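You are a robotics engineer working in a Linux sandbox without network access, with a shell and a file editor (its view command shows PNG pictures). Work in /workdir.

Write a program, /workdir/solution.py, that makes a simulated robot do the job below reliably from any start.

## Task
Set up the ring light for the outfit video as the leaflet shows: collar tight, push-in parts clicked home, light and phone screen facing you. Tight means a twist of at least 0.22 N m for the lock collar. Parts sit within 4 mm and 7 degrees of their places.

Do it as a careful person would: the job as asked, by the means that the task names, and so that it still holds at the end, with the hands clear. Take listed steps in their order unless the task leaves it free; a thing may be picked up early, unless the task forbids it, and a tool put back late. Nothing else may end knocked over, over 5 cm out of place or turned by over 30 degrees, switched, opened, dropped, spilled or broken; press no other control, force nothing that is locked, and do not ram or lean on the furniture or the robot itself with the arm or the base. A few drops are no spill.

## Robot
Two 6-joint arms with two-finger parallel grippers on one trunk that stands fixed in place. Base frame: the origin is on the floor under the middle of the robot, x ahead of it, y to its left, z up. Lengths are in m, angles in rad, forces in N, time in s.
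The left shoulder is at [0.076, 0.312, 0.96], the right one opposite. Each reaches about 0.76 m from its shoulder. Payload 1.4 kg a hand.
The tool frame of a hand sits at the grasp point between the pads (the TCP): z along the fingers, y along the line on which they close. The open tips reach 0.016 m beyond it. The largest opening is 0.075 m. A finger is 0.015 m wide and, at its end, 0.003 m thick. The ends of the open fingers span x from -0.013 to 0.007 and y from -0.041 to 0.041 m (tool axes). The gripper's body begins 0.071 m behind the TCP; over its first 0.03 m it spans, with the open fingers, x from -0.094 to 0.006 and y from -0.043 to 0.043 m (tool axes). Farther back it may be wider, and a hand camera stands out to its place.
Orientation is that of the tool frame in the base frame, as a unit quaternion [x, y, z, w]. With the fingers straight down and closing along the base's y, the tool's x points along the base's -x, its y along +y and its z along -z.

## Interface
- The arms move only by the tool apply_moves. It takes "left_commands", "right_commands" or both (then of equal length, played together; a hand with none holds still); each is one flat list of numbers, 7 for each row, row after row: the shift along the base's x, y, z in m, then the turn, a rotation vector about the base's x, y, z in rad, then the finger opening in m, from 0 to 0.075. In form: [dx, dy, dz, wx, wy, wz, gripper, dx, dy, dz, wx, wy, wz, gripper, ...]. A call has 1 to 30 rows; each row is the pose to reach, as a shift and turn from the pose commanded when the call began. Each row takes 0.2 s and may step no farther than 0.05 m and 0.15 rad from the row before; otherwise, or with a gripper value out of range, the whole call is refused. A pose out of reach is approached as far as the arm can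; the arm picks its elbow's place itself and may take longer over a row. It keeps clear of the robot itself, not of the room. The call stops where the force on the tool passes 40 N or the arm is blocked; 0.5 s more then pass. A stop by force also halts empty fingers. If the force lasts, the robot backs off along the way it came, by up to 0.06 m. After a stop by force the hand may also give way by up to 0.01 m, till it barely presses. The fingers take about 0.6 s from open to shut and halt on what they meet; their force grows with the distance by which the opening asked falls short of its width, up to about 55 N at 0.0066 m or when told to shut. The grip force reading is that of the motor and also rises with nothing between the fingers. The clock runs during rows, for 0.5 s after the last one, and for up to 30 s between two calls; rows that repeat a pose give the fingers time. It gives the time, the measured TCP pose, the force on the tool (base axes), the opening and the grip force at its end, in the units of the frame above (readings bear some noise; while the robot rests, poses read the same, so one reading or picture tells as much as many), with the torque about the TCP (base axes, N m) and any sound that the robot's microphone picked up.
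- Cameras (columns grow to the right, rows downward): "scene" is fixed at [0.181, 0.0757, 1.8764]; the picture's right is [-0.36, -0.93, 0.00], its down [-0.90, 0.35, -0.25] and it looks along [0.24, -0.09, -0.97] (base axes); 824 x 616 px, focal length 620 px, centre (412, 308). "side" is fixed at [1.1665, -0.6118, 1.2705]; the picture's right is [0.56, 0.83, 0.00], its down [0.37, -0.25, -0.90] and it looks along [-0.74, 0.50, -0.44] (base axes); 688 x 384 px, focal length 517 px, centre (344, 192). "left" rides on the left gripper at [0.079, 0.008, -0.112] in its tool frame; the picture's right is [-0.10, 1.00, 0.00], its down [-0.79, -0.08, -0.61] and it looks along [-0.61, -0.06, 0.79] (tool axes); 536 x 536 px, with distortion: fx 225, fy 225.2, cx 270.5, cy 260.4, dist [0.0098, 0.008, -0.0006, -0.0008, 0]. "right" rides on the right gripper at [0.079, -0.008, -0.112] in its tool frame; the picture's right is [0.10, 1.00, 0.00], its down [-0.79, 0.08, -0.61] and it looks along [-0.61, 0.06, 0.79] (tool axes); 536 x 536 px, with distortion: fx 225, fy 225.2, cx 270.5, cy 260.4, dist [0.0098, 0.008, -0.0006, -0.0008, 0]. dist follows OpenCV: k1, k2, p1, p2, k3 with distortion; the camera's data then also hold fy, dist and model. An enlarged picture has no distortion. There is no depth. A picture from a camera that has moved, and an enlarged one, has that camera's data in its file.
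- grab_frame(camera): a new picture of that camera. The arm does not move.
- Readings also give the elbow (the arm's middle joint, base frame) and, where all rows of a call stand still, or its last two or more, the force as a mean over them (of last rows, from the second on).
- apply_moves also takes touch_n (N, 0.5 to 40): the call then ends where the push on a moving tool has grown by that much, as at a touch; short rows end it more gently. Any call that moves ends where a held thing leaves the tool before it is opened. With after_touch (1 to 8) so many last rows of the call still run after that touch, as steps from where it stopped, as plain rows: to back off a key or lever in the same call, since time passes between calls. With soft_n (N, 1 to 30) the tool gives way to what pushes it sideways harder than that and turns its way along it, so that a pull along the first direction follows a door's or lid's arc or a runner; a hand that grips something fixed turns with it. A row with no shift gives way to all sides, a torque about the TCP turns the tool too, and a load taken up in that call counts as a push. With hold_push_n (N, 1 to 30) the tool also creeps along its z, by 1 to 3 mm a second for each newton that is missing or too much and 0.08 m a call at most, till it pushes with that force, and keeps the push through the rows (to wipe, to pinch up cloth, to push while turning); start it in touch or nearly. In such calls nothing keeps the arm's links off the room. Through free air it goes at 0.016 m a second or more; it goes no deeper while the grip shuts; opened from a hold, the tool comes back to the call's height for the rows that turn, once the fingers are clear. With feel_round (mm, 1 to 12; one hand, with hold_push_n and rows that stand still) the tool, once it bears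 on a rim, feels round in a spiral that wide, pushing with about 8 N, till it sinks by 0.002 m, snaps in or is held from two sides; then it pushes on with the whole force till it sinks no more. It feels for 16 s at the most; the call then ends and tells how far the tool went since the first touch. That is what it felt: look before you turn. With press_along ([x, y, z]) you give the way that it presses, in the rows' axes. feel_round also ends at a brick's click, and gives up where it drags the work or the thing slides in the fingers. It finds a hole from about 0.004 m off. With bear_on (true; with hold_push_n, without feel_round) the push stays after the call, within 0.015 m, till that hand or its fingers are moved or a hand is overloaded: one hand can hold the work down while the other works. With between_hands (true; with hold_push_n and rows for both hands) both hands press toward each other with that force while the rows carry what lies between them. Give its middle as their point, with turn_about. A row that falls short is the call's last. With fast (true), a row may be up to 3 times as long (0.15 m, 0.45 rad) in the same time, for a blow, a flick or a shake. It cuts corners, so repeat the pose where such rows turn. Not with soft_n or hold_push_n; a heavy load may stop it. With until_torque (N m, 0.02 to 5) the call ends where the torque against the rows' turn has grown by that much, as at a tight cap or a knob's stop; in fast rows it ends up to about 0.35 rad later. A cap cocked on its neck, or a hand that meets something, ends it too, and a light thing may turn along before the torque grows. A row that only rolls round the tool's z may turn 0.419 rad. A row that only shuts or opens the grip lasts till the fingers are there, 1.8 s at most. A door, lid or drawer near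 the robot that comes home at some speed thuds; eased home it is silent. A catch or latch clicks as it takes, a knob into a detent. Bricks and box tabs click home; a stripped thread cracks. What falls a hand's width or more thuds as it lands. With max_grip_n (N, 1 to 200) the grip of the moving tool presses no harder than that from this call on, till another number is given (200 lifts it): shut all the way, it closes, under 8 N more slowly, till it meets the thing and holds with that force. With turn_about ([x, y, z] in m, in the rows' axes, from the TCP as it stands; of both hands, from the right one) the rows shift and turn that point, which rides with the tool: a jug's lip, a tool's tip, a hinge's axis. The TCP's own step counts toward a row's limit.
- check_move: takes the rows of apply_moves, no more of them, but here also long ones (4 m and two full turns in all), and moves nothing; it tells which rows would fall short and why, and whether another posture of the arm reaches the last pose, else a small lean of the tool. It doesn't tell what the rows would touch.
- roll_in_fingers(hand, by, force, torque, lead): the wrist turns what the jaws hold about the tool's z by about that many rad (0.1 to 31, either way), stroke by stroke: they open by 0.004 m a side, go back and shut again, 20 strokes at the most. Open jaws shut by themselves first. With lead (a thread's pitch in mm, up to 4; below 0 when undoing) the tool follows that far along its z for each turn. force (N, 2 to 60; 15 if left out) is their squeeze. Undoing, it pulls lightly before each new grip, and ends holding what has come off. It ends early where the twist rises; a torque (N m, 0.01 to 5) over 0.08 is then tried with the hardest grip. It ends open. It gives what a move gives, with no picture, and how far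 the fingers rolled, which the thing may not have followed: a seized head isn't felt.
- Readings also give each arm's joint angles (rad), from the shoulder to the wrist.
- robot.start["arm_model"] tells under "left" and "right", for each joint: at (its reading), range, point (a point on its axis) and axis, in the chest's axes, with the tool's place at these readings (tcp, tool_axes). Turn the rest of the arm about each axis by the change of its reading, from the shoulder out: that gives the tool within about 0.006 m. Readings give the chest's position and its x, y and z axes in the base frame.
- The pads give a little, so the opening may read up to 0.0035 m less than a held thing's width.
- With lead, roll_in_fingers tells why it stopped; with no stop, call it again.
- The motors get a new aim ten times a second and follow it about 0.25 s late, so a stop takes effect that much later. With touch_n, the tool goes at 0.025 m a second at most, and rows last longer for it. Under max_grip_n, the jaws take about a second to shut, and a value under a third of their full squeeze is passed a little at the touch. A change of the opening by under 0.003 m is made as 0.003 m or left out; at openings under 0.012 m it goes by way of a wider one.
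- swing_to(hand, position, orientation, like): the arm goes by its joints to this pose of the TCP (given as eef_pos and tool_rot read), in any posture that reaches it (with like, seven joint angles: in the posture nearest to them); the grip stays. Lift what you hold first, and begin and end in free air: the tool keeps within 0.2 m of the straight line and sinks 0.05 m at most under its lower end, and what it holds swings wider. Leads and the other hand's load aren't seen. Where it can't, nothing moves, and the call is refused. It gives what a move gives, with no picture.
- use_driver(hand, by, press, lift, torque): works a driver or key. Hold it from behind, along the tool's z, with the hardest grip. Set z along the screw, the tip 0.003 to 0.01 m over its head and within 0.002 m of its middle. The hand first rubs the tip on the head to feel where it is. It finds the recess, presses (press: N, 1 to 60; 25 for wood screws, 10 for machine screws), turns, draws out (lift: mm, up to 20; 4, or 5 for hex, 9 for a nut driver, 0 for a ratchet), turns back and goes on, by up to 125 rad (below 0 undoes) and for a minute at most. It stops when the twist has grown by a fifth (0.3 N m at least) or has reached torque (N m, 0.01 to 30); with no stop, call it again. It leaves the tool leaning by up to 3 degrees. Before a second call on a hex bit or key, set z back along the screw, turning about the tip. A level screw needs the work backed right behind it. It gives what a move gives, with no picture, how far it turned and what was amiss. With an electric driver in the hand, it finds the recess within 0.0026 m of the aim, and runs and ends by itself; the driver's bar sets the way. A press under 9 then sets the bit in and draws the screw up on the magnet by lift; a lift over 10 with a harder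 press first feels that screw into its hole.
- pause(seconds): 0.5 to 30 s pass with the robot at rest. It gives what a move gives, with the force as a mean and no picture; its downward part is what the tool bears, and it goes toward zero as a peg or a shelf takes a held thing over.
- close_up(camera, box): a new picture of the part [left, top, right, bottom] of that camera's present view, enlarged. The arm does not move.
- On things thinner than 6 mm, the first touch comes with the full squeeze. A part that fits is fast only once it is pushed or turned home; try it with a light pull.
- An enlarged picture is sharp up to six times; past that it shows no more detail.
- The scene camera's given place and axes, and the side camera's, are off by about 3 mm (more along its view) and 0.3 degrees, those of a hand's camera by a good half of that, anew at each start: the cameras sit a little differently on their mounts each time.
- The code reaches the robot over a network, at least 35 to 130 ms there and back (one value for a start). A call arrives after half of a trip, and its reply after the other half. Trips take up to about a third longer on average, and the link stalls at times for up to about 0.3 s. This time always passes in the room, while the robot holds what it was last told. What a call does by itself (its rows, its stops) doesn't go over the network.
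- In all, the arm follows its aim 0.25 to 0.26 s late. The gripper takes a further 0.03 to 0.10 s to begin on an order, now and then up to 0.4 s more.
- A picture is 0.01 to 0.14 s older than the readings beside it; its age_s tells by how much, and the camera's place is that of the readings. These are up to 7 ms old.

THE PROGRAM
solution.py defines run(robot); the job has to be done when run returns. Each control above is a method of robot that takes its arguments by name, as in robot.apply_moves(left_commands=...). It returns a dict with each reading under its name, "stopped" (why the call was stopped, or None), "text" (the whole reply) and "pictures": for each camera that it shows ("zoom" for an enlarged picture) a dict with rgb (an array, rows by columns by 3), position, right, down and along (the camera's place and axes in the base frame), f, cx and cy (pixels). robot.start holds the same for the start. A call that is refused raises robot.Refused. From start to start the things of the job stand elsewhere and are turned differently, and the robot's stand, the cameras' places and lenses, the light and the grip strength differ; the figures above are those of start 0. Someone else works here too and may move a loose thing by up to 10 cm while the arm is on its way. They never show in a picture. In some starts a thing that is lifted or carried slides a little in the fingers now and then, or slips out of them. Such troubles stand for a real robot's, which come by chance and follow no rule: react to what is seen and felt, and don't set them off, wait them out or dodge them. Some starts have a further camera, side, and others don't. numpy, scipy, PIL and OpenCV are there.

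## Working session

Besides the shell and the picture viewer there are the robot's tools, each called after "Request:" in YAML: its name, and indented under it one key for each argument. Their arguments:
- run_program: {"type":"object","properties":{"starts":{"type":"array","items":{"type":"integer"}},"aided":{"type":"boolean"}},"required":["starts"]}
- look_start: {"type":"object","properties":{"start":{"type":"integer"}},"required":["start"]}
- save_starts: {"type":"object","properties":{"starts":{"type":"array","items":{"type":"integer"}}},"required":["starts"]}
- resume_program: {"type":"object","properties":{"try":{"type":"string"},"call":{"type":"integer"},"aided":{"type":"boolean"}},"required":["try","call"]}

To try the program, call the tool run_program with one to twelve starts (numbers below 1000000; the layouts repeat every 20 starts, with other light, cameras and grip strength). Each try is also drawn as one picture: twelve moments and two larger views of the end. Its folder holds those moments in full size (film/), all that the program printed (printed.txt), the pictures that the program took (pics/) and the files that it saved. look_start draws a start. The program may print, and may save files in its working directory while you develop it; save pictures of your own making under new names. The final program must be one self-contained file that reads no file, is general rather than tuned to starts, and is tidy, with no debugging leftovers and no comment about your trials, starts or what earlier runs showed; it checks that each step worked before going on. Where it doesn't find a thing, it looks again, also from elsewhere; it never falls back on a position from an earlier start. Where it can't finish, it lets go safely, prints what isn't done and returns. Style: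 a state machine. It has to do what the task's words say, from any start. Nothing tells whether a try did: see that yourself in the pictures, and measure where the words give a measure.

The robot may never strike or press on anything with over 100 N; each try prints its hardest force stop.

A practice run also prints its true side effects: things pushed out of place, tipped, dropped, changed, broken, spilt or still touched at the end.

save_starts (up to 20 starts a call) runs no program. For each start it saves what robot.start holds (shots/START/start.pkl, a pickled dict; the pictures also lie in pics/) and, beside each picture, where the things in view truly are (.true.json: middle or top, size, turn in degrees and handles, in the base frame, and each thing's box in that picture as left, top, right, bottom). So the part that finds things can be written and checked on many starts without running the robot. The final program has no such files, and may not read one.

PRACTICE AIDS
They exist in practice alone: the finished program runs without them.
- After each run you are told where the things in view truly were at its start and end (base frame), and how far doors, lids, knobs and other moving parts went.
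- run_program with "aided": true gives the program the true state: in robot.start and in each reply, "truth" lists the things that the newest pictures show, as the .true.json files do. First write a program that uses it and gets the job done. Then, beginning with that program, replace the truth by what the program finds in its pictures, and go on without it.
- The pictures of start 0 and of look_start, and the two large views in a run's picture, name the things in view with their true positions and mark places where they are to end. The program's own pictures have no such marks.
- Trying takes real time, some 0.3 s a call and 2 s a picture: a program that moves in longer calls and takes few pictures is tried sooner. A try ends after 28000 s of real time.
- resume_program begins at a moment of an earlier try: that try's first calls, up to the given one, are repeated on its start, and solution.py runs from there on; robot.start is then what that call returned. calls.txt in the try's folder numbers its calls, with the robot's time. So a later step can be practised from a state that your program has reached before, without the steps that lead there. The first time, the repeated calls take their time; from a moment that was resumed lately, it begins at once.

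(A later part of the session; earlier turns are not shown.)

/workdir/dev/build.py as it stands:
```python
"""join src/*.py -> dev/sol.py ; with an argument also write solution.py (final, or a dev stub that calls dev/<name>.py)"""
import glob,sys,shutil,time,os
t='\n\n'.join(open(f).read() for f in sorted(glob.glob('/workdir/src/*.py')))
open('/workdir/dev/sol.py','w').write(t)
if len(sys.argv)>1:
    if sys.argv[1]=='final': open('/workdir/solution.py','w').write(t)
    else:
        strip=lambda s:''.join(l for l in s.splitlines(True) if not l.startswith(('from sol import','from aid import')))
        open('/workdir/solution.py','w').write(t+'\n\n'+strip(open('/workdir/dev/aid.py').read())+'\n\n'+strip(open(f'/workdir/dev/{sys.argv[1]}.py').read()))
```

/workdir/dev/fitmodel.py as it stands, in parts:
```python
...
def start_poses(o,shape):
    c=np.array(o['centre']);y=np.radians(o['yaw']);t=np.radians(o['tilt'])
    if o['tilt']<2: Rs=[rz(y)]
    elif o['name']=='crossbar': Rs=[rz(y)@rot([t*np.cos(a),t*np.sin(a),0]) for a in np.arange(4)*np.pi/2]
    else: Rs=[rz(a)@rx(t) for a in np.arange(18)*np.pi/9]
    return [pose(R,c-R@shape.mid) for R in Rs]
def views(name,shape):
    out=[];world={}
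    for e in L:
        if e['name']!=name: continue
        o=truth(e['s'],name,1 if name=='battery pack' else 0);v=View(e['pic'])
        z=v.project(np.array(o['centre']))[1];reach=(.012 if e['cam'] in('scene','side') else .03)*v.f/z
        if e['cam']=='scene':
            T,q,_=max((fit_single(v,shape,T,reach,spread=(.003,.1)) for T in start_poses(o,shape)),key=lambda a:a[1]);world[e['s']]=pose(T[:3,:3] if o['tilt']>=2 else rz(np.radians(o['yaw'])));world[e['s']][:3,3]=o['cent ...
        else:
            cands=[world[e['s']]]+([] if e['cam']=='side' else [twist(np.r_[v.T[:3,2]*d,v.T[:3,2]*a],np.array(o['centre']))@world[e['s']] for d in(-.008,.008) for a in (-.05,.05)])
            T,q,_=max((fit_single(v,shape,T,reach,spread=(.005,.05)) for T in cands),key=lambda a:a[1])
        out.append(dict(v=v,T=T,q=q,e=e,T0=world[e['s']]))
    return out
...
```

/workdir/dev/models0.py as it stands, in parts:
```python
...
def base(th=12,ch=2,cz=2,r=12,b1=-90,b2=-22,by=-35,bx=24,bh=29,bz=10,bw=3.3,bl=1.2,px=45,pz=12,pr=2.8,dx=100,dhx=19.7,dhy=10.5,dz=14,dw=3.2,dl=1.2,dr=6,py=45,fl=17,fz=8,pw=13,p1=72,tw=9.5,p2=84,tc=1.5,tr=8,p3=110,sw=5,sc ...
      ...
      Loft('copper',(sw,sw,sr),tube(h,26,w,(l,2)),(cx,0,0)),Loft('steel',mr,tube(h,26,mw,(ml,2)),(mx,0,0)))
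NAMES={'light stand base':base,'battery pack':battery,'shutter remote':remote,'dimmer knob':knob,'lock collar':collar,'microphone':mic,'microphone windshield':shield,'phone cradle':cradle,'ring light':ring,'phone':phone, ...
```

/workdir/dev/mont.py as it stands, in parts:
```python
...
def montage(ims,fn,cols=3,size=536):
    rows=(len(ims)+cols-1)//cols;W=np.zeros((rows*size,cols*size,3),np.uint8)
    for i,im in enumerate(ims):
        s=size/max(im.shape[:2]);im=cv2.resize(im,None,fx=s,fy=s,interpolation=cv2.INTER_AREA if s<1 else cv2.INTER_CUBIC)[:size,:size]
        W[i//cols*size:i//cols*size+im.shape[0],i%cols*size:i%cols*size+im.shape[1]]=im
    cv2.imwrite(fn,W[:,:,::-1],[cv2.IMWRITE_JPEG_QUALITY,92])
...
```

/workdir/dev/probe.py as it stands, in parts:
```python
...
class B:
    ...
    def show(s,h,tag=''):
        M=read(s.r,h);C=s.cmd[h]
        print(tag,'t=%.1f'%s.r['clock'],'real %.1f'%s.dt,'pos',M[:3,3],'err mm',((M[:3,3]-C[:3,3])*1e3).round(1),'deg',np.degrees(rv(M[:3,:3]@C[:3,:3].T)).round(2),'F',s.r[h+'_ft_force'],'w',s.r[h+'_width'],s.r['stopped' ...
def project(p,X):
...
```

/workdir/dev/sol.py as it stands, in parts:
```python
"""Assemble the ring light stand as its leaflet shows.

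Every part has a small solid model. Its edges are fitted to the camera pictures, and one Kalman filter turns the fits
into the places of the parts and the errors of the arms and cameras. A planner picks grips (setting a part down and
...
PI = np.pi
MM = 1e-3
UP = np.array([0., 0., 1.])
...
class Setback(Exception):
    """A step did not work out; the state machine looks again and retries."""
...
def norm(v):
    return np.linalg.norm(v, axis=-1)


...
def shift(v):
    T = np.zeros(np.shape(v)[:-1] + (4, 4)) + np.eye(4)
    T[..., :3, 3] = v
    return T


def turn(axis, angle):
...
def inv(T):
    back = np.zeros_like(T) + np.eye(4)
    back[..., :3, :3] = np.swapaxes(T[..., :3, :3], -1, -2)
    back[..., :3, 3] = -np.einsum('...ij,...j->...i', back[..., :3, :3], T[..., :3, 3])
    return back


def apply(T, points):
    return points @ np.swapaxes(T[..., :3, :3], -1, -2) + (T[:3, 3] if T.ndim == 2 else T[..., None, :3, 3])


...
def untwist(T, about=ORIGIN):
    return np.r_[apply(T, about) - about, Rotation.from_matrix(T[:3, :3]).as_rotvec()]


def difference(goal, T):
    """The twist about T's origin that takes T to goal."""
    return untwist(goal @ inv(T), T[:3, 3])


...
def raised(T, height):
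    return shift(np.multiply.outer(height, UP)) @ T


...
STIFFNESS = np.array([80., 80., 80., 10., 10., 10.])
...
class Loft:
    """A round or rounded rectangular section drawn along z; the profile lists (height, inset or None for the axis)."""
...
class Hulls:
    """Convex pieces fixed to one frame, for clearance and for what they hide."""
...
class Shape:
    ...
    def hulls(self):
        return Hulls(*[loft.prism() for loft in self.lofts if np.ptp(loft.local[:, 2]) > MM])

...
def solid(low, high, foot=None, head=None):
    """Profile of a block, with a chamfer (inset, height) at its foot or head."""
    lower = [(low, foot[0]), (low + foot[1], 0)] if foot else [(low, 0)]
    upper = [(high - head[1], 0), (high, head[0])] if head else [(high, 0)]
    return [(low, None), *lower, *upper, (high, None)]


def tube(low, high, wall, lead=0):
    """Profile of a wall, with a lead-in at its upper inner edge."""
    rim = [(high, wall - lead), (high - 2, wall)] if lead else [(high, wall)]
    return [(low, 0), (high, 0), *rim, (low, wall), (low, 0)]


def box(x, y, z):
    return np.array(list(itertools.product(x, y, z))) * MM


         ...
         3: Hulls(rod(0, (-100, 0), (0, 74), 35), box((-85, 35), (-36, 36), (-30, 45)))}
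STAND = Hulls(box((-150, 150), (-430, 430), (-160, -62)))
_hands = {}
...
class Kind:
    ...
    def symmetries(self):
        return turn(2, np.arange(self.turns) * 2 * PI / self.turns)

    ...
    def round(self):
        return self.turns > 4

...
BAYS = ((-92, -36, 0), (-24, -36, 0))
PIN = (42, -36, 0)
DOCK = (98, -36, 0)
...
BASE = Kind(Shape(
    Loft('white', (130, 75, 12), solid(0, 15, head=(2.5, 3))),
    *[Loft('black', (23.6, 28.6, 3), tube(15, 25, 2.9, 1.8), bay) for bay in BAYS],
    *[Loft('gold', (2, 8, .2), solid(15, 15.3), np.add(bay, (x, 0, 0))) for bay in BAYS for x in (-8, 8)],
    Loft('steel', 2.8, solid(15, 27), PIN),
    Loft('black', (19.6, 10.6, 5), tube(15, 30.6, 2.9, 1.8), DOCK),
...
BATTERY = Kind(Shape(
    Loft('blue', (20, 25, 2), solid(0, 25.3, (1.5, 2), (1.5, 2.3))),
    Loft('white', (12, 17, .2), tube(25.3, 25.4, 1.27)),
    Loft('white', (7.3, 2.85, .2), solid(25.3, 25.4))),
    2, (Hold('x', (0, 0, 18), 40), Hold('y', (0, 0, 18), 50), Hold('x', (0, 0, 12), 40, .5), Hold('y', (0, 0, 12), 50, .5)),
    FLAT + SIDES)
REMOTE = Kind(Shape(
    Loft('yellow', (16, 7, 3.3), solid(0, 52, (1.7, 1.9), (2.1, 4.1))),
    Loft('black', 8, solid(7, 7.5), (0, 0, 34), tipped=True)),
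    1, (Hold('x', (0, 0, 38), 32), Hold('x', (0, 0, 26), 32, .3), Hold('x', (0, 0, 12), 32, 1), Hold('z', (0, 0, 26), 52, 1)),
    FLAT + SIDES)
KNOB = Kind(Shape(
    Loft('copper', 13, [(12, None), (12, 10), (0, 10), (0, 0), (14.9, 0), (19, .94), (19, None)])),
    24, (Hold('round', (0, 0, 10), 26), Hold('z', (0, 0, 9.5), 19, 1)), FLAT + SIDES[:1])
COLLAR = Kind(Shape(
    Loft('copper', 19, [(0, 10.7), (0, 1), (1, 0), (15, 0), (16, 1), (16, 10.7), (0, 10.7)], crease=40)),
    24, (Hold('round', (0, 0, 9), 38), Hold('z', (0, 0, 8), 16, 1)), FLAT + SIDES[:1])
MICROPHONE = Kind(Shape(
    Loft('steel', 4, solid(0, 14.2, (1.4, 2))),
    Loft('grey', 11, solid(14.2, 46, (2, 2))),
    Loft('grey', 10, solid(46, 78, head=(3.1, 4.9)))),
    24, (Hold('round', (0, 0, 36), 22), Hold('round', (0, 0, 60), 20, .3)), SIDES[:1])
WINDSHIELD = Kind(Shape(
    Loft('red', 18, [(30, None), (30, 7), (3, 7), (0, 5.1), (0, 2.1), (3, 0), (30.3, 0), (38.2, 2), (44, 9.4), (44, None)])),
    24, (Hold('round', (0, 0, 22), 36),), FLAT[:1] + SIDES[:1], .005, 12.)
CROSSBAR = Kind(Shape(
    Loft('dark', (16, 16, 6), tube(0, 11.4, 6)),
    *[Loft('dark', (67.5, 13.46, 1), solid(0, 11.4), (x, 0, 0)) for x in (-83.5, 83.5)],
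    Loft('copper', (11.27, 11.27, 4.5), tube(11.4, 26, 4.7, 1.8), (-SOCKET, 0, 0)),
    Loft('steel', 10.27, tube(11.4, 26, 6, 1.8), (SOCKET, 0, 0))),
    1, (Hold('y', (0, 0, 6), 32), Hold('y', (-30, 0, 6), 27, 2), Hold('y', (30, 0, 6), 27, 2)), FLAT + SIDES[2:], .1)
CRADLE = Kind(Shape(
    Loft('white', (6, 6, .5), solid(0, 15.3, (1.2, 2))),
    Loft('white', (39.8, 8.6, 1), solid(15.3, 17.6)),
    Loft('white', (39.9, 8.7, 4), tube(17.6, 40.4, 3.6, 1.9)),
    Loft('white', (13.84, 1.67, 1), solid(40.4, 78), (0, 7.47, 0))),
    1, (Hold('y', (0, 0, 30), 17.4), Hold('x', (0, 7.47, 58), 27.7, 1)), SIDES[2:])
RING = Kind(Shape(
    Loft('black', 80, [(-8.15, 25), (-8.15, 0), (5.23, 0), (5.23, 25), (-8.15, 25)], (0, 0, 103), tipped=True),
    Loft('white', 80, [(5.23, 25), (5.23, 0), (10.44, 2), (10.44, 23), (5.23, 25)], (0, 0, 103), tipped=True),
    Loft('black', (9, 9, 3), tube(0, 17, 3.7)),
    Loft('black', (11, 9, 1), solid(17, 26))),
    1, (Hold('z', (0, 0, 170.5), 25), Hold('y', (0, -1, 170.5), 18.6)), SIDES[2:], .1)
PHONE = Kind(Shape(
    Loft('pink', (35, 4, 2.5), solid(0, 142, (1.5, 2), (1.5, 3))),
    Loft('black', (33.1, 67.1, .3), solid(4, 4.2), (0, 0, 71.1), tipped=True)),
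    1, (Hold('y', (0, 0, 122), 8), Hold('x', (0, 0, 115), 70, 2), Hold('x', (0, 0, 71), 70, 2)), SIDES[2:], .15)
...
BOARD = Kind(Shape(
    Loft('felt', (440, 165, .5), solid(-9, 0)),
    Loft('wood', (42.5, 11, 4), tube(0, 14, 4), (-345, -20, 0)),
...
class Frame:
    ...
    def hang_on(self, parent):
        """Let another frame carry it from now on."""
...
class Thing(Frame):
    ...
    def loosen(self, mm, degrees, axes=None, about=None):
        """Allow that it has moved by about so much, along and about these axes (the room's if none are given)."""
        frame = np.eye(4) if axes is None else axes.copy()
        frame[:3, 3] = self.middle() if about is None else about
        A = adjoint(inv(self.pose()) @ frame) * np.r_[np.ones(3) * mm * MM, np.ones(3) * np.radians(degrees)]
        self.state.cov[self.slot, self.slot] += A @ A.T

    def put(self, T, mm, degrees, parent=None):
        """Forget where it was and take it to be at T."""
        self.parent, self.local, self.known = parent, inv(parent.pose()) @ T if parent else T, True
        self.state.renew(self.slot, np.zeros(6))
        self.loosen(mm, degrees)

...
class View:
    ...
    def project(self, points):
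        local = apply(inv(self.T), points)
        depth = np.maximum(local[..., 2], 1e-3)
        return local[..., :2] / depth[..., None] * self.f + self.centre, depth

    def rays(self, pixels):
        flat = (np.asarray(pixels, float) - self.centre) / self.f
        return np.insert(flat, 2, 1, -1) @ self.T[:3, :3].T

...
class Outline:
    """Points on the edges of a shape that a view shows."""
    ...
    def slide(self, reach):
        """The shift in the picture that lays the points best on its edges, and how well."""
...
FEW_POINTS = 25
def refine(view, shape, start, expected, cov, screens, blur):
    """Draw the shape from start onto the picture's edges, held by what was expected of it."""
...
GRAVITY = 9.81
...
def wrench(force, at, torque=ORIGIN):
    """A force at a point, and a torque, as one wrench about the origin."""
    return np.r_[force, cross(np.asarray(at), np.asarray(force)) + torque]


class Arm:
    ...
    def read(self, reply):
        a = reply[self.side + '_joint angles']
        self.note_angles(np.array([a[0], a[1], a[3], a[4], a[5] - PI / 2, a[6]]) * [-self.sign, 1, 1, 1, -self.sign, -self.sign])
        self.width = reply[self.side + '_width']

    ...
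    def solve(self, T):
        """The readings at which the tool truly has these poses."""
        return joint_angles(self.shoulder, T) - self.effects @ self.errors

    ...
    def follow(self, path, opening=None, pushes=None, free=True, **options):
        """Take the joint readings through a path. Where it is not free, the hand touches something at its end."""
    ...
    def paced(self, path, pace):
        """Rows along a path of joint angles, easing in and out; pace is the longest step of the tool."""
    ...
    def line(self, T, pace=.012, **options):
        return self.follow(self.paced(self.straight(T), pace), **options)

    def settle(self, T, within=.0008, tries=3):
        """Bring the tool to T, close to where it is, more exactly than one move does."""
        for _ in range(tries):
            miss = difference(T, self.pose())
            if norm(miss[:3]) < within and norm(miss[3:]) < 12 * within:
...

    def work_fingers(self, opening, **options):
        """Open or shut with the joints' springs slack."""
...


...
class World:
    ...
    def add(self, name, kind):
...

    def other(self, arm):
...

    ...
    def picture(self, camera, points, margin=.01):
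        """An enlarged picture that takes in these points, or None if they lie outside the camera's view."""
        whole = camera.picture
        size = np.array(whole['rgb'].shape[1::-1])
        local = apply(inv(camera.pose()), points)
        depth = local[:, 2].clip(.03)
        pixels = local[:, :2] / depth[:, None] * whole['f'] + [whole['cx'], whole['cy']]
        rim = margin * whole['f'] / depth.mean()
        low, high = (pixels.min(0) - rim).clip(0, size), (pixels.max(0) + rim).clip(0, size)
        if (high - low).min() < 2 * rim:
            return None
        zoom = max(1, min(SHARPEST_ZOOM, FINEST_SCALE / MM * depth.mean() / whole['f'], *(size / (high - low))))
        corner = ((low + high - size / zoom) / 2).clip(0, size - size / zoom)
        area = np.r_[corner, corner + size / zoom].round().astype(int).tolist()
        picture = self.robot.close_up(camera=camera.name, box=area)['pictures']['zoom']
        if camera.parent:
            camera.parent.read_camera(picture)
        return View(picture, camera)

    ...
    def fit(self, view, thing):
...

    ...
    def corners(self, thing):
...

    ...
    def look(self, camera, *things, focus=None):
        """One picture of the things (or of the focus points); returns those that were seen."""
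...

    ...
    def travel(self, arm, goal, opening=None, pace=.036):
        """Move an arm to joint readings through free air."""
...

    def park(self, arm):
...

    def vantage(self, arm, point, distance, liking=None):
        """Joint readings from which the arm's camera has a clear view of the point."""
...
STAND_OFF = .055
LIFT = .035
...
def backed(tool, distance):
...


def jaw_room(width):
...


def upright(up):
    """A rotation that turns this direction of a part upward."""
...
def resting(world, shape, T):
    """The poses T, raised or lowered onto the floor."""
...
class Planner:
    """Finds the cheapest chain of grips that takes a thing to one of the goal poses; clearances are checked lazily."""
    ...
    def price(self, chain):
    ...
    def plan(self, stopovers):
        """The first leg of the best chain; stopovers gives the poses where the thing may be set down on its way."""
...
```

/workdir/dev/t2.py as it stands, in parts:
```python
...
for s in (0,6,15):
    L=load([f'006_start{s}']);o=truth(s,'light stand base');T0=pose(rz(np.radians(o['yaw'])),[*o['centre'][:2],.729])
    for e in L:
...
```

```bash
cd /workdir; python - <<'E'
p='src/b_shapes.py';s=open(p).read()
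s=s.replace("Loft('felt', (440, 165, .5), solid(-9, 0)),","Loft('wood', (440, 165, .5), tube(-9, 1, 5)),")
s=s.replace("STAND = Hulls(box((-150, 150), (-430, 430), (-160, -62)))","STAND = Hulls(box((100, 130), (-400, 400), (-110, -66)))")
open(p,'w').write(s)
E
cat > src/g_find.py <<'E'
# ---------------------------------------------------------------------------------------------------------------------
# Finding things

def spread_matrix(mm, degrees):
    return np.diag(np.square(np.r_[np.ones(3) * mm * MM, np.ones(3) * np.radians(degrees)]))


def lying_turns(kind, ups):
    """The ways in which a part can lie on the floor, as rotations."""
    turns = []
    for up in ups:
        standing = abs(up[2]) == 1
        if kind.turns == 2 and min(up[:2]) < 0:
            continue
        count = 1 if kind.round and standing else 24 // (kind.turns if standing else 1)
        turns += [turn(2, k * PI / 12) @ upright(up) for k in range(count)]
    return np.array(turns)


def recognise(world, view, kind, spot, reach, ups=None, screens=()):
    """Fits of a part lying within reach of a spot, in any of its resting poses."""
    shape, starts = kind.shape, []
    for T in resting(world, shape, shift(spot) @ lying_turns(kind, ups or kind.rests) @ shift(-shape.middle)):
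        middle = apply(T, shape.middle)
        way = spot - view.T[:3, 3]
        T = shift(way * (middle[2] - spot[2]) / way[2] * [1, 1, 0]) @ T
        outline = Outline(view, shape, T, screens, 120)
        if outline.count >= FEW_POINTS:
            move, score = outline.slide(reach / MM * outline.scale)
            a, b = view.rays(view.project(apply(T, shape.middle))[0] + [[0, 0], move])
            starts.append((score, shift((b / b[2] - a / a[2]) * (middle[2] - view.T[2, 3])) @ T))
    cov = spread_matrix([4, 4, 5], [8, 8, 8])
    blur = np.clip(.08 * shape.radius * view.f / norm(spot - view.T[:3, 3]), 3, 12)
    fits = [refine(view, shape, T, T, cov, screens, blur) for _, T in sorted(starts, key=lambda s: -s[0])[:8]]
    return sorted(filter(None, fits), key=lambda fit: -fit.merit)
E
cat > src/h_work.py <<'E'
# ---------------------------------------------------------------------------------------------------------------------
# Handling one part

@dataclass
class Seat:
    """Where a part goes on its host: the pose, how deep it goes in, and the point that enters first."""
    host: Thing
    local: np.ndarray
    depth: float
    mouth: tuple = (0, 0, 0)

    def pose(self):
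        return self.host.pose() @ self.local


class Hands:
    def __init__(self, world):
        self.world = world

    def calibrate(self, thing):
        """Learn both arms' errors by looking at a thing from several sides."""
        world = self.world
        for arm in world.arms:
            postures = []

            def unlike_before(ways, q):
                return sum(3 * np.exp(-((q - earlier)[:, 3:] ** 2).sum(1)) for earlier in postures) + .5 * ways[:, 2]

            for distance in (.32, .26, .22):
                q = world.vantage(arm, thing.middle(), distance, unlike_before)
                if q is not None:
                    world.travel(arm, q)
                    world.look(arm.camera, thing)
                    postures.append(q)
            world.park(arm)

    def take(self, thing, leg):
        """Go to the thing by sight, grip it and lift it."""
        world, arm = self.world, leg.arm
        planned = thing.pose()

        def grip():
            return level_like(thing, planned) @ leg.grip

        world.park(world.other(arm))
        world.travel(arm, arm.solve(backed(grip(), STAND_OFF)), jaw_room(leg.width))
        for distance in (STAND_OFF, .022):
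            arm.line(backed(grip(), distance), .016)
            thing.loosen(.7, 1)
            if not world.look(arm.camera, thing):
                raise Setback(f'the {thing.name} is not where it was')
        arm.line(grip(), .008)
        arm.settle(grip())
        arm.work_fingers(0., max_grip_n=thing.kind.squeeze)
        if abs(arm.width - leg.width) > .006:
            raise Setback(f'the fingers missed the {thing.name}')
        thing.hang_on(arm)
        arm.held, arm.weight = thing, thing.kind.mass * GRAVITY
        thing.loosen([1.5, 2, 1], [2, 3, 3], arm.pose(), arm.pose()[:3, 3])
        arm.line(raised(arm.pose(), LIFT), .012)
        if not world.look(arm.camera, thing):
            raise Setback(f'the {thing.name} is not in the fingers')

    def tool_for(self, arm, T):
        """The tool pose that brings the held thing to T."""
        return T @ inv(arm.held.local)


def level_like(thing, T):
    """The thing's pose, with a round thing spun about its axis to be most like T."""
    now = thing.pose()
    if not thing.kind.round:
        return now
    toward = (inv(now) @ T)[:2, :2]
    return now @ turn(2, np.arctan2(toward[1, 0] - toward[0, 1], toward[0, 0] + toward[1, 1]))
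E
cat > dev/aid.py <<'E'
from sol import *
import pickle,time,sys,os,traceback
np.set_printoptions(precision=2,suppress=True,linewidth=190)
TRUE={'base':'light stand base','battery':'battery pack','remote':'shutter remote','knob':'dimmer knob','collar':'lock collar','microphone':'microphone','windshield':'microphone windshield','cradle':'phone cradle','ring':'ring light','phone':'phone','crossbar':'crossbar','board':'beige felt board'}
class Rec:
    def __init__(s,robot):
        s.robot=robot;s.start=robot.start;s.Refused=getattr(robot,'Refused',Exception);s.n=0;s.last=robot.start;s.truth=robot.start.get('truth',[]);s.moved=robot.start
    def __getattr__(s,name):
        if name.startswith('__') or name=='robot': raise AttributeError(name)
        f=getattr(s.robot,name)
        def call(**kw):
            r=f(**kw);s.n+=1;s.last=r
            if r.get('truth'): s.truth=r['truth']
            if name!='close_up' and name!='grab_frame':
                s.moved=r
                extra=[l for l in r['text'].split('\n') if l and not l.startswith(('left','right','clock','chest','truth'))]
                if extra: print(f'#{s.n} SAYS',extra,{k:v for k,v in r.items() if not k.startswith(('left','right','clock','chest','text','pictures','truth','stopped'))})
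            return r
        return call
def overlay(view,*fits,size=None):
    im=np.ascontiguousarray((255*(view.rgb/255.)**.7).astype('u1'))
    for f in fits:
        if isinstance(f,Outline): uv,sure=f.pixels,None
        elif f is None: continue
        else: uv,sure=view.project(apply(f.T,f.outline.points))[0],f.sure
        for i,u in enumerate(uv[::2]):
            c=(255,255,0) if sure is None else (0,255,0) if sure[2*i]>.4 else (255,0,255)
            cv2.circle(im,tuple(((u-.5)*16).astype(int)),13,c,-1,cv2.LINE_AA,4)
    return im
def true_of(w,thing):
    c=[o for o in w.robot.truth if o['name']==TRUE.get(thing.name.split()[-1])]
    return min(c,key=lambda o:norm(np.array(o['centre'])-thing.middle())) if c else None
_sight=World.sight;_fit=World.fit
def _f(self,view,thing):
    self.lastfit=_fit(self,view,thing);return self.lastfit
def _s(self,view,thing,*a,**k):
    T0=thing.pose();C0=view.camera.pose();t=time.process_time();r=_sight(self,view,thing,*a,**k);f=self.lastfit;n=self.robot.n
    o=true_of(self,thing);d=untwist(f.T@inv(T0),f.about) if f else np.zeros(6)
    print(f'#{n} {view.camera.name} {thing.name}',('ok ' if r else 'BAD')+(' q%.2f s%.0f n%d'%(f.quality,f.surprise,f.outline.count) if f else ''),'moved',(d[:3]*1e3).round(1),'%.1fdeg'%np.degrees(norm(d[3:])),
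          *(('err',((thing.middle()-o['centre'])*1e3).round(1)) if o else ()),'cpu%.2f'%(time.process_time()-t))
    if not os.environ.get('NOPIC'):
        os.makedirs('fit',exist_ok=True);T=view.T;view.T=C0
        im=overlay(view,*([f] if r else [Outline(view,thing.shape,T0),f]));view.T=T
        cv2.putText(im,f'#{n} {view.camera.name} {thing.name} '+('%.2f'%f.quality if f else ''),(4,20),0,.7,(255,255,0),2);cv2.imwrite(f'fit/{n:04d}_{thing.name.replace(" ","_")}.jpg',im[:,:,::-1],[cv2.IMWRITE_JPEG_QUALITY,85])
    return r
World.sight=_s;World.fit=_f
KINDS={'base':BASE,'battery':BATTERY,'remote':REMOTE,'knob':KNOB,'collar':COLLAR,'microphone':MICROPHONE,'windshield':WINDSHIELD,'cradle':CRADLE,'ring':RING,'phone':PHONE,'crossbar':CROSSBAR}
def seed(robot):
    """world with things found from the truth's rough places"""
    w=World(Rec(robot));tr=list(robot.start['truth'])
    for a in w.arms: a.follow(a.paced(np.linspace(a.q,a.home,12),.036))
    w.robot.grab_frame(camera='scene');tr=w.robot.truth;T={}
    ph=[o for o in tr if o['name']=='phone'][0]
    w.board.put(shift([*ph['centre'][:2],.729])@turn(2,np.radians(ph['yaw']))@shift([.345,.02,0]),[2,2,.5],[.05,.05,.5])
    B=w.board.pose();w.fixtures.append(Hulls(apply(B,np.array([(x,y,z) for x in(-.22,.2) for y,z in((.215,0),(.32,.26),(.34,.26),(.34,0))]))).cloud)
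    for o in tr:
        if o['name']=='floral shorts': w.fixtures.append(Hulls(np.array([[*c[:2],z] for c in o['corners']+o['own_corners'] for z in(.72,o['top_z'])])).cloud)
        n=[k for k,v in TRUE.items() if v==o['name'] and k!='board']
        if not n: continue
        n=n[0];k=KINDS[n];name='second battery' if n in T else n;t=T[name]=w.add(name,k);c=np.array(o['centre'])
        t.put(shift(c)@turn(2,np.radians(o['yaw']))@shift(-k.shape.middle),2,2 if o['tilt']<2 else 8)
        if o['tilt']>8:
            v=w.picture(w.scene,c+box(*[(-1,1)]*3)*k.shape.radius*1e3);t.put(recognise(w,v,k,c,.006)[0].T,3,6)
    for t in T.values(): w.look(w.scene,t)
    return w,T
def show(arm,tag='',goal=None):
    r=arm.world.robot.moved;s=arm.side
    print(f'#{arm.world.robot.n}',tag,'q',arm.q,'F',r[s+'_ft_force'],'w',arm.width,'g',r[s+'_grasp_force'],'spring',(arm.aim-arm.q)*STIFFNESS,*(('miss',(difference(goal,arm.pose())*1e3).round(1)) if goal is not None else ()))
E
cat > dev/x1.py <<'E'
def run(robot):
    w,T=seed(robot);H=Hands(w);base=T['base']
    H.calibrate(base)
    for a in w.arms: print(a.side,a.errors*1e3,np.sqrt(np.diag(w.state.cov)[a.slot])*1e3)
    for name,at,z,depth in (('battery',BAYS[0],15,10),('second battery',BAYS[1],15,10),('remote',DOCK,15,15.6),('knob',PIN,15,12)):
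        t=T[name];seat=Seat(base,shift(np.add(at,(0,0,z))*MM),depth*MM)
        t0=time.process_time();P=Planner(w,t,seat.pose()@t.kind.symmetries,seat.depth+.03)
        try: leg=P.plan(lambda:[])
        except Setback as e: print(e);continue
        print('PLAN',name,leg.arm.side,P.price(P.chain),'cpu',time.process_time()-t0,leg.grip[:3].ravel())
        if P.price(P.chain)>12: continue
        arm=leg.arm;H.take(t,leg);show(arm,'lifted');print('grip miss',difference(leg.grip,inv(t.local))*1e3)
        goal=lambda h:raised(seat.pose()@t.kind.symmetries[leg.goal],h)@leg.grip@inv(leg.grip)
        G0=seat.pose()@t.kind.symmetries[leg.goal]
        if t.kind.round: t.local=t.local
        tool=lambda h:H.tool_for(arm,raised(seat.pose()@t.kind.symmetries[leg.goal],h))
        w.travel(arm,arm.solve(tool(seat.depth+.03)));show(arm,'above',tool(seat.depth+.03))
        w.look(arm.camera,base,t)
        focus=lambda:np.r_[w.corners(t),apply(G0,t.shape.hulls.corners)]
        for k in range(2):
            arm.line(tool(seat.depth+.006),.008);show(arm,'line',tool(seat.depth+.006));arm.settle(tool(seat.depth+.006));show(arm,'settled',tool(seat.depth+.006))
            w.look(arm.camera,base,t,focus=focus());w.look(w.scene,base,t,focus=focus())
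        arm.settle(tool(seat.depth+.004));show(arm,'settled',tool(seat.depth+.004))
        arm.line(tool(0),.003,free=False);show(arm,'down',tool(0))
        for f in (6,12,18,24,30):
            q=arm.solve(tool(0));arm.follow([q]*4,pushes=[wrench(-UP*x,seat.pose()[:3,3]) for x in (f-3,f,f,f)],free=False);show(arm,'push %d'%f,tool(0))
            if 'click' in w.robot.last['text']: break
        arm.follow([arm.q]*3,pushes=[wrench(-UP*x,seat.pose()[:3,3]) for x in (f/2,0,0)],free=False);show(arm,'unloaded',tool(0))
        base.loosen(1,.5);t.loosen(1,2);w.look(arm.camera,base,t,focus=focus());print('SEAT',difference(t.pose(),seat.pose()@t.kind.symmetries[leg.goal])*1e3)
        t.hang_on(base);arm.held=None;arm.work_fingers(jaw_room(leg.width));arm.line(backed(arm.pose(),STAND_OFF));t.loosen(1,2);w.look(arm.camera,base,t);print('SEAT',difference(t.pose(),seat.pose()@t.kind.symmetries[leg.goal])*1e3)
    for a in w.arms: w.park(a)
    pickle.dump([(w.picture(w.scene,np.array([[x,y,.73]]),.16),) for x in(.2,.5) for y in (-.3,0,.3)],open('tiles.pkl','wb')) if 0 else None
    pickle.dump(dict(cam=w.scene.pose(),B=w.board.pose(),pics=[robot.close_up(camera='scene',box=b)['pictures']['zoom'] for b in([100,200,400,480],[400,100,700,380])]),open('tiles.pkl','wb'))
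E
cd dev; python build.py x1
```

```text
(no output)
```

Request:
run_program:
  starts: [0]
  aided: true

```text
start 0: the program ran to its end; ended at 160 s after 116 calls; force stops 0; side effects: none; picture: runs/008_start0/film.png
truly, at the start (base frame, m): light stand base middle [0.545, 0.0, 0.793], turned -90.0 degrees; shutter remote middle [0.517, -0.205, 0.755], turned 151.0 degrees; crossbar middle [0.411, 0.218, 0.749], turned -97.0 degrees; phone middle [0.485, 0.345, 0.8], turned -90.0 degrees; battery pack middle [0.351, -0.205, 0.742], turned -176.0 degrees; battery pack middle [0.424, -0.313, 0.742], turned 6.0 degrees; dimmer knob middle [0.473, -0.453, 0.729], turned 111.0 degrees; lock collar middle [0.576, -0.414, 0.737], turned 168.0 degrees; ring light middle [0.605, 0.3, 0.82], turned -90.0 degrees; phone cradle middle [0.486, 0.215, 0.768], turned -90.0 degrees; microphone middle [0.654, -0.147, 0.74], turned -107.0 degrees; microphone windshield middle [0.587, -0.35, 0.747], turned -20.0 degrees; floral shorts middle [0.459, 0.569, 0.754], its own corners (two of the hem, then the upper outer ends) [[0.449, 0.523, 0.721], [0.578, 0.532, 0.721], [0.578, 0.636, 0.725], [0.429, 0.662, 0.722]], the middle of its top edge [0.535, 0.589, 0.721], 18% lying open
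truly, at the end (base frame, m): light stand base middle [0.545, 0.0, 0.793], turned -90.0 degrees; shutter remote middle [0.517, -0.205, 0.755], turned 151.0 degrees; crossbar middle [0.411, 0.218, 0.749], turned -97.0 degrees; phone middle [0.485, 0.345, 0.8], turned -90.0 degrees; battery pack middle [0.52, 0.092, 0.764], turned -89.0 degrees; battery pack middle [0.509, 0.024, 0.759], turned 90.0 degrees; dimmer knob middle [0.473, -0.453, 0.729], turned 111.0 degrees; lock collar middle [0.576, -0.414, 0.737], turned 168.0 degrees; ring light middle [0.605, 0.3, 0.82], turned -90.0 degrees; phone cradle middle [0.486, 0.215, 0.768], turned -90.0 degrees; microphone middle [0.654, -0.147, 0.74], turned -107.0 degrees; microphone windshield middle [0.587, -0.35, 0.747], turned -20.0 degrees; floral shorts middle [0.459, 0.569, 0.754], its own corners (two of the hem, then the upper outer ends) [[0.449, 0.523, 0.721], [0.578, 0.532, 0.721], [0.578, 0.636, 0.725], [0.429, 0.662, 0.722]], the middle of its top edge [0.535, 0.589, 0.721], 18% lying open
[-7.5, -3.9, -0.3] w 0.0495 g 54.7 spring [ 0.32  0.96 -0.81  0.06  0.06  0.06] miss [ 0.6 -0.4  1.7  2.5 -5.8  0.7]
#102 SAYS ['stops so far: 2'] {'stops so far': 2}
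#102 down q [ 0.49  1.05  1.13  0.58 -0.61 -0.92] F [0.2, -1.8, 4.1] w 0.0495 g 54.7 spring [-0.    2.18  1.1  -0.3   0.06 -0.08] miss [-0.3  0.3 -8.5 -0.4 -0.9  2.6]
#103 SAYS ['stops so far: 2'] {'stops so far': 2}
#103 push 6 q [ 0.49  1.05  1.13  0.58 -0.61 -0.92] F [-0.1, -0.6, 8.8] w 0.0495 g 54.9 spring [ 0.23  5.2   2.5   0.12  0.42 -0.08] miss [ 0.4  1.  -5.9  4.8 -0.8  2.8]
#104 SAYS ['stops so far: 2'] {'stops so far': 2}
#104 push 12 q [ 0.5   1.05  1.14  0.57 -0.61 -0.93] F [0.4, -0.6, 14.6] w 0.0495 g 54.7 spring [ 0.16  8.38  3.57  0.59  0.65 -0.07] miss [ 1.3  1.4 -3.7  6.9  0.4  1.3]
#105 SAYS ['stops so far: 2'] {'stops so far': 2}
#105 push 18 q [ 0.49  1.06  1.13  0.58 -0.6  -0.93] F [-3.4, -2.2, 18.7] w 0.0495 g 54.5 spring [-0.06 11.    4.41  0.91  1.03 -0.07] miss [ 1.6  2.9 -1.2 12.6 -6.3  3.6]
#106 SAYS ['heard: snap', 'stops so far: 2'] {'heard': 'snap', 'stops so far': 2}
#106 push 24 q [ 0.49  1.07  1.13  0.58 -0.6  -0.93] F [-2.8, -1.7, 23.1] w 0.0495 g 55.1 spring [-0.26 13.22  6.28  1.25  1.45 -0.09] miss [  4.1   4.5   5.1  21.6 -18.9   4.2]
#107 SAYS ['stops so far: 3', 'stopped in row 4 (right hand): the arm was blocked; the commanded pose is now the measured one'] {'stops so far': 3}
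#107 push 30 q [ 0.49  1.06  1.13  0.56 -0.62 -0.92] F [0.6, 1.0, 0.9] w 0.0495 g 54.4 spring [0. 0. 0. 0. 0. 0.] miss [ 0.6 -0.7 -1.8 -9.2 -4.8 -0.7]
#108 SAYS ['stops so far: 3'] {'stops so far': 3}
#108 unloaded q [ 0.49  1.06  1.14  0.56 -0.62 -0.92] F [3.2, 0.7, 1.8] w 0.0495 g 54.4 spring [-0.32 -0.08 -0.25  0.   -0.03  0.  ] miss [ 1.  -1.3 -1.8 -8.9 -3.5 -1.9]
#109 right base ok  q0.62 s2 n228 moved [-0.3  0.6 -1. ] 0.6deg err [-0.3  2.  -0. ] cpu0.05
#109 right second battery ok  q0.74 s0 n563 moved [-0.   0.2  0.1] 0.3deg err [-0.6  2.2 -0.9] cpu0.08
SEAT [-0.05  0.31  1.84  1.83 -0.68  2.2 ]
#110 SAYS ['stops so far: 3'] {'stops so far': 3}
#111 SAYS ['stops so far: 3'] {'stops so far': 3}
#112 right base ok  q0.64 s3 n393 moved [ 0.6 -0.9  0.9] 0.0deg err [-0.3  1.7  0.3] cpu0.07
#112 right second battery ok  q0.65 s0 n236 moved [ 0.1 -0.4 -0.3] 0.3deg err [-0.6  2.  -1.1] cpu0.02
SEAT [0.   0.51 1.27 1.69 0.8  4.92]
no grip reaches the remote
no grip reaches the knob
#113 SAYS ['stops so far: 3'] {'stops so far': 3}
#114 SAYS ['stops so far: 3'] {'stops so far': 3}
```

```bash
cd /workdir; grep -v "stops so far'" runs/008_start0/printed.txt | cut -c1-200 | head -75; grep "stopped" runs/008_start0/printed.txt | cut -c1-250
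```

```text
#6 scene base ok  q0.74 s2 n630 moved [6.4 6.1 5.1] 0.6deg err [0.5 0.5 0.5] cpu0.12
#7 scene remote ok  q0.67 s0 n249 moved [ 1.1  0.6 -0.4] 0.7deg err [ 0.5  0.3 -0.1] cpu0.04
#8 scene crossbar ok  q0.63 s1 n635 moved [ 0.3  0.4 -1.7] 4.3deg err [ 0.1  0.4 -0.8] cpu0.12
#9 scene phone ok  q0.58 s2 n679 moved [1.  0.7 1.3] 2.4deg err [0.7 0.5 0.5] cpu0.12
#10 scene battery ok  q0.74 s0 n680 moved [ 0.1 -0.3  1.7] 0.6deg err [ 0.1 -0.2  0.9] cpu0.05
#11 scene second battery ok  q0.73 s0 n680 moved [ 0.2 -0.   1.6] 0.6deg err [0.2 0.  0.9] cpu0.05
#12 scene knob ok  q0.77 s0 n118 moved [ 0.4  0.8 -0.5] 0.1deg err [ 0.3  0.7 -0.3] cpu0.04
#13 scene collar ok  q0.60 s0 n361 moved [-0.1  0.5 -0.5] 0.3deg err [-0.1  0.4 -0.3] cpu0.04
#14 scene ring ok  q0.70 s0 n505 moved [ 0.2 -0.2 -1.7] 0.2deg err [ 0.1 -0.1 -1. ] cpu0.13
#15 scene cradle ok  q0.68 s1 n518 moved [-1.1 -0.3 -2.1] 0.6deg err [-1.  -0.2 -1.5] cpu0.06
#16 scene microphone ok  q0.65 s11 n226 moved [-8.  -6.  -2.3] 0.3deg err [0.1 0.2 0.4] cpu0.07
#17 scene windshield BAD q0.40 s9 n136 moved [-7.8 -5.2 -0.6] 2.1deg err [3.7 4.4 4.1] cpu0.04
#19 left base ok  q0.64 s7 n611 moved [ -1.2 -22.8  20.9] 5.6deg err [-0.2  0.5  1.1] cpu0.11
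#21 left base BAD q0.43 s4 n540 moved [ 1.7  0.6 -4.8] 0.8deg err [-0.2  0.5  1.1] cpu0.06
#24 left base ok  q0.58 s14 n413 moved [-6.5  2.4 -9.9] 1.1deg err [-0.9  0.7  1.6] cpu0.07
#27 right base ok  q0.68 s3 n574 moved [ 2.7 -1.6 -0.9] 1.8deg err [-0.7  0.7  1.7] cpu0.11
#29 right base ok  q0.67 s3 n530 moved [-3.1  2.4  1. ] 0.8deg err [-0.6  0.8  1.7] cpu0.08
#32 right base ok  q0.70 s9 n426 moved [0.5 3.5 5.9] 0.6deg err [-0.2  0.9  1.6] cpu0.07
left [ -0.    -0.    -0.    -0.    -0.     0.    -2.67  27.38 -10.62  40.81 -80.78 -49.58  -1.99   0.18  -0.05  -0.01   0.12   0.41   0.05  -0.13   0.28] [ 1.2   1.2   1.5   2.    2.    2.    4.22 10.
right [ -0.     0.     0.    -0.     0.     0.     9.7  -15.93  13.82 -16.83   7.42 -16.66  -2.11  -0.05  -0.36  -0.1   -0.97  -0.04   0.94   0.5    0.06] [ 1.2   1.2   1.5   2.    2.    2.    2.47  9
PLAN battery left 1.6027288 cpu 0.241625113 [-0.   -1.   -0.    0.   -0.77  0.    0.64 -0.01 -0.64 -0.   -0.77  0.03]
#37 left battery ok  q0.63 s30 n676 moved [-10.    0.5   3.8] 1.7deg err [-1.8  1.6  4.5] cpu0.04
#39 left battery ok  q0.62 s5 n661 moved [-2.5 -0.5 -0.7] 0.2deg err [-2.9  1.4  4.6] cpu0.06
#46 left battery ok  q0.63 s3 n600 moved [-1.9  0.5  1.4] 1.3deg err [-2.8  2.2  6. ] cpu0.05
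#46 lifted q [-0.99  0.92  1.35  0.19  0.4   0.47] F [1.0, -1.4, -2.7] w 0.0393 g 55.2 spring [-0.07 -1.14 -1.29  0.07  0.01  0.  ]
grip miss [  1.96  -0.94   0.99   7.68  -2.67 -24.67]
#47 above q [-0.52  0.59  1.83  0.06 -0.27 -0.38] F [2.5, -1.9, -1.5] w 0.0393 g 54.9 spring [ 0.89 -0.78  1.42 -0.38  0.08 -0.1 ] miss [  2.9   1.3  -2.6 -20.1  -5.4   4.4]
#48 left base ok  q0.68 s4 n536 moved [1.2 2.7 0.8] 0.4deg err [-0.4  1.6  0.9] cpu0.07
#48 left battery ok  q0.57 s0 n368 moved [ 0.1 -0.  -0. ] 0.1deg err [-7.6  2.5  2.3] cpu0.01
#49 line q [-0.51  0.63  1.86 -0.02 -0.27 -0.38] F [-0.4, -0.2, 0.9] w 0.0393 g 55.3 spring [ 0.63  1.94  1.29 -0.43  0.18 -0.07] miss [  1.4  -0.9  -5.2 -14.1  -5.   -2.1]
#52 settled q [-0.51  0.64  1.87 -0.05 -0.26 -0.38] F [-0.3, 0.7, 1.0] w 0.0393 g 55.0 spring [ 0.32  0.98  0.63 -0.12  0.07 -0.06] miss [ 0.4  0.4 -1.1 -4.   0.8  1.1]
#53 left base ok  q0.61 s7 n373 moved [-1.5  0.3 -2.3] 0.2deg err [-0.5  1.6  0.6] cpu0.06
#53 left battery ok  q0.59 s0 n605 moved [-0.2  0.   0. ] 0.0deg err [-7.5  2.6  1.4] cpu0.01
#54 scene base ok  q0.73 s1 n204 moved [-0.3 -0.1  0.5] 0.1deg err [-0.6  1.5  0.9] cpu0.01
#54 scene battery BAD moved [0. 0. 0.] 0.0deg err [-7.6  2.5  1.6] cpu0.00
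#55 line q [-0.51  0.65  1.87 -0.06 -0.26 -0.38] F [-0.2, 0.6, 1.1] w 0.0393 g 54.9 spring [-0.32  0.98  0.63 -0.12 -0.09 -0.06] miss [-0.6 -0.6 -0.4 -1.6 -0.9 -0.4]
#57 settled q [-0.52  0.65  1.87 -0.06 -0.26 -0.38] F [1.9, -1.3, -2.4] w 0.0393 g 54.9 spring [-0.32 -1.26  0.63 -0.12 -0.09 -0.06] miss [-0.5 -0.6 -0.1 -1.   0.1 -0.2]
#58 left base ok  q0.61 s5 n351 moved [0.3 0.1 0.8] 0.2deg err [-0.6  1.5  0.9] cpu0.06
#58 left battery ok  q0.58 s0 n605 moved [-0.1  0.   0. ] 0.1deg err [-7.7  2.   1.9] cpu0.01
#59 scene base ok  q0.74 s0 n201 moved [-0.1 -0.   0.2] 0.0deg err [-0.7  1.5  1.1] cpu0.01
#59 scene battery BAD moved [0. 0. 0.] 0.0deg err [-7.7  2.   2. ] cpu0.00
#62 settled q [-0.52  0.65  1.88 -0.07 -0.27 -0.38] F [-1.1, 0.9, 0.1] w 0.0393 g 54.1 spring [-0.32  0.98  0.63 -0.12  0.07 -0.06] miss [-0.1 -0.3  0.6  0.5  2.6  0.7]
#63 down q [-0.52  0.66  1.88 -0.1  -0.27 -0.38] F [-2.3, 2.8, 5.6] w 0.0393 g 55.0 spring [-0.2   3.22  0.61 -0.25  0.09 -0.08] miss [ -1.6   1.5 -11.5   5.   12.6   2. ]
#64 push 6 q [-0.52  0.66  1.89 -0.1  -0.27 -0.39] F [-1.1, 1.0, 11.2] w 0.0393 g 54.9 spring [ 0.44  5.82  2.11  0.5   0.26 -0.07] miss [-0.3  1.1 -9.2  6.7  8.7 -0.8]
#65 push 12 q [-0.52  0.67  1.89 -0.1  -0.26 -0.38] F [-3.4, 1.6, 13.9] w 0.0393 g 54.8 spring [ 0.2   8.33  2.49  1.22  0.4  -0.01] miss [ 0.8  1.1 -7.1  6.2  2.5  3.3]
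#66 push 18 q [-0.52  0.67  1.89 -0.09 -0.26 -0.39] F [-1.6, 1.5, 19.1] w 0.0393 g 55.2 spring [ 0.41 10.92  4.31  1.89  0.42 -0.02] miss [ 2.3  0.7 -5.2  5.2 -5.1  2.7]
#67 push 24 q [-0.52  0.66  1.88 -0.1  -0.28 -0.38] F [-1.5, 2.3, 3.3] w 0.0393 g 55.2 spring [0. 0. 0. 0. 0. 0.] miss [ -2.9   0.8 -11.7   3.2  20.5  -2.3]
#68 push 30 q [-0.52  0.68  1.85 -0.08 -0.28 -0.39] F [-2.0, 2.5, 2.8] w 0.0393 g 54.7 spring [0. 0. 0. 0. 0. 0.] miss [-5.6  1.6 -8.7 -3.3 11.  -9.6]
#69 unloaded q [-0.52  0.68  1.84 -0.06 -0.28 -0.39] F [-1.9, 1.2, 6.0] w 0.0393 g 54.7 spring [-0.08  0.02  0.95 -0.27 -0.05  0.04] miss [ -5.7   2.1 -10.6  -3.6   2.6 -11.5]
#70 left base ok  q0.63 s5 n346 moved [-1.7 -1.3 -2.1] 0.2deg err [-1.3  0.4 -0. ] cpu0.06
#70 left battery ok  q0.60 s2 n602 moved [ 0.1 -0.4  0.5] 2.4deg err [-8.2  0.3  0.2] cpu0.07
SEAT [  7.43  -1.1   12.6  -14.63 -35.58  -1.08]
#73 left base ok  q0.66 s1 n458 moved [ 0.3 -0.1  0.8] 0.1deg err [-1.3  0.4  0.1] cpu0.07
#73 left battery ok  q0.43 s1 n311 moved [ 0.3  0.9 -0.3] 0.4deg err [-4.8  0.2  4. ] cpu0.03
SEAT [  7.7   -0.25  12.25 -13.79 -30.5   -5.02]
PLAN second battery right 1.7320023 cpu 0.16284896199999999 [-0.77  0.    0.64 -0.01  0.    1.    0.   -0.   -0.64 -0.   -0.77  0.03]
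#77 right second battery ok  q0.68 s1 n680 moved [ 0.5  0.6 -1.2] 0.2deg err [0.5 0.9 0.2] cpu0.05
#79 right second battery ok  q0.71 s0 n680 moved [0.2 0.2 0.3] 0.1deg err [0.5 1.  0.3] cpu0.06
#84 right second battery ok  q0.67 s2 n665 moved [-0.3 -1.5  1.3] 0.3deg err [ 1.9  0.7 -0.6] cpu0.05
#84 lifted q [-0.08  0.32  2.47 -0.32 -0.12 -0.12] F [0.3, -0.4, -2.5] w 0.0495 g 54.7 spring [-0.15 -1.76 -0.53  0.08 -0.01 -0.01]
grip miss [-1.23 -1.31  1.57 -3.77  4.92  6.03]
#85 above q [ 0.49  0.99  1.11  0.66 -0.61 -0.93] F [-8.4, -3.2, 0.1] w 0.0495 g 55.1 spring [ 0.32  0.97 -0.81  0.06 -0.1  -0.06] miss [  2.8   1.5   4.8   4.5 -15.1  -3.5]
#86 right base ok  q0.59 s4 n464 moved [0.2 2.  0.3] 0.4deg err [-1.1  0.9 -0.2] cpu0.06
#86 right second battery ok  q0.44 s0 n260 moved [ 0.  -0.1  0. ] 0.0deg err [-1.2  2.2 -1.3] cpu0.01
#87 line q [ 0.49  1.03  1.11  0.61 -0.61 -0.93] F [0.2, -0.6, 0.6] w 0.0495 g 55.1 spring [ 0.32  0.96  0.63 -0.1  -0.1   0.06] miss [-2.6 -0.1 -2.7 -4.3  5.5  1. ]
#90 settled q [ 0.5   1.03  1.12  0.61 -0.61 -0.93] F [-1.2, -0.8, -1.7] w 0.0495 g 54.4 spring [ 0.32 -1.28 -0.81  0.06  0.06  0.06] miss [-0.7 -1.  -1.7  0.3  1.8  1.5]
#91 right base ok  q0.60 s8 n248 moved [-0.5  1.5  1.2] 0.3deg err [-1.1  1.2 -0.2] cpu0.06
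#91 right second battery ok  q0.68 s1 n664 moved [ 0.  -0.5  0.1] 0.1deg err [-1.3  1.1 -1.2] cpu0.01
#92 scene base ok  q0.76 s4 n273 moved [0.7 0.4 0.6] 0.2deg err [-0.4  1.5  0.4] cpu0.02
#92 scene second battery BAD moved [0. 0. 0.] 0.0deg err [-0.5  1.4 -0.6] cpu0.00
#93 line q [ 0.49  1.03  1.12  0.6  -0.62 -0.93] F [3.4, 1.1, -1.0] w 0.0495 g 54.8 spring [ 0.32 -1.28  0.63 -0.1  -0.1   0.06] miss [-2.3 -1.  -1.8 -8.   7.1 -0.5]
#96 settled q [ 0.5   1.03  1.14  0.59 -0.61 -0.92] F [4.8, 1.7, -1.9] w 0.0495 g 54.7 spring [ 0.32 -1.28  0.63 -0.1  -0.1   0.06] miss [ 1.9  0.9  3.5 -1.1 -2.4  0.9]
#97 right base ok  q0.61 s1 n231 moved [0.1 0.3 0.4] 0.1deg err [-0.4  1.6  0.4] cpu0.06
#97 right second battery ok  q0.67 s0 n667 moved [ 0.  -0.2  0. ] 0.0deg err [-0.3  1.3  0. ] cpu0.01
#98 scene base ok  q0.77 s0 n270 moved [-0.1  0.   0.1] 0.0deg err [-0.4  1.6  0.4] cpu0.01
#67 SAYS ['stops so far: 1', 'stopped in row 4 (left hand): the arm was blocked; the commanded pose is now the measured one'] {'stops so far': 1}
#68 SAYS ['stops so far: 2', 'stopped in row 10 (left hand): the arm was blocked; the commanded pose is now the measured one'] {'stops so far': 2}
#107 SAYS ['stops so far: 3', 'stopped in row 4 (right hand): the arm was blocked; the commanded pose is now the measured one'] {'stops so far': 3}
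```

```bash
cd /workdir; cat > dev/m.py <<'E'
"""m.py RUN n1 n2_name ... : montage of fit overlays"""
import sys,glob,cv2,numpy as np
from mont import montage
run=glob.glob(f'/workdir/runs/{sys.argv[1]}*')[0];F=[]
for a in sys.argv[2:]:
    n,_,name=a.partition('_');F+=sorted(glob.glob(f'{run}/fit/{int(n):04d}_*{name}*'))
cols=2 if len(F)<=4 else 3 if len(F)<=9 else 4
montage([cv2.imread(f)[:,:,::-1] for f in F],'/workdir/v/a.jpg',cols,536 if cols<4 else 400)
E
cd dev; python m.py 008 21 37 46 53_base 53_bat 17
```

```text
(no output)
```

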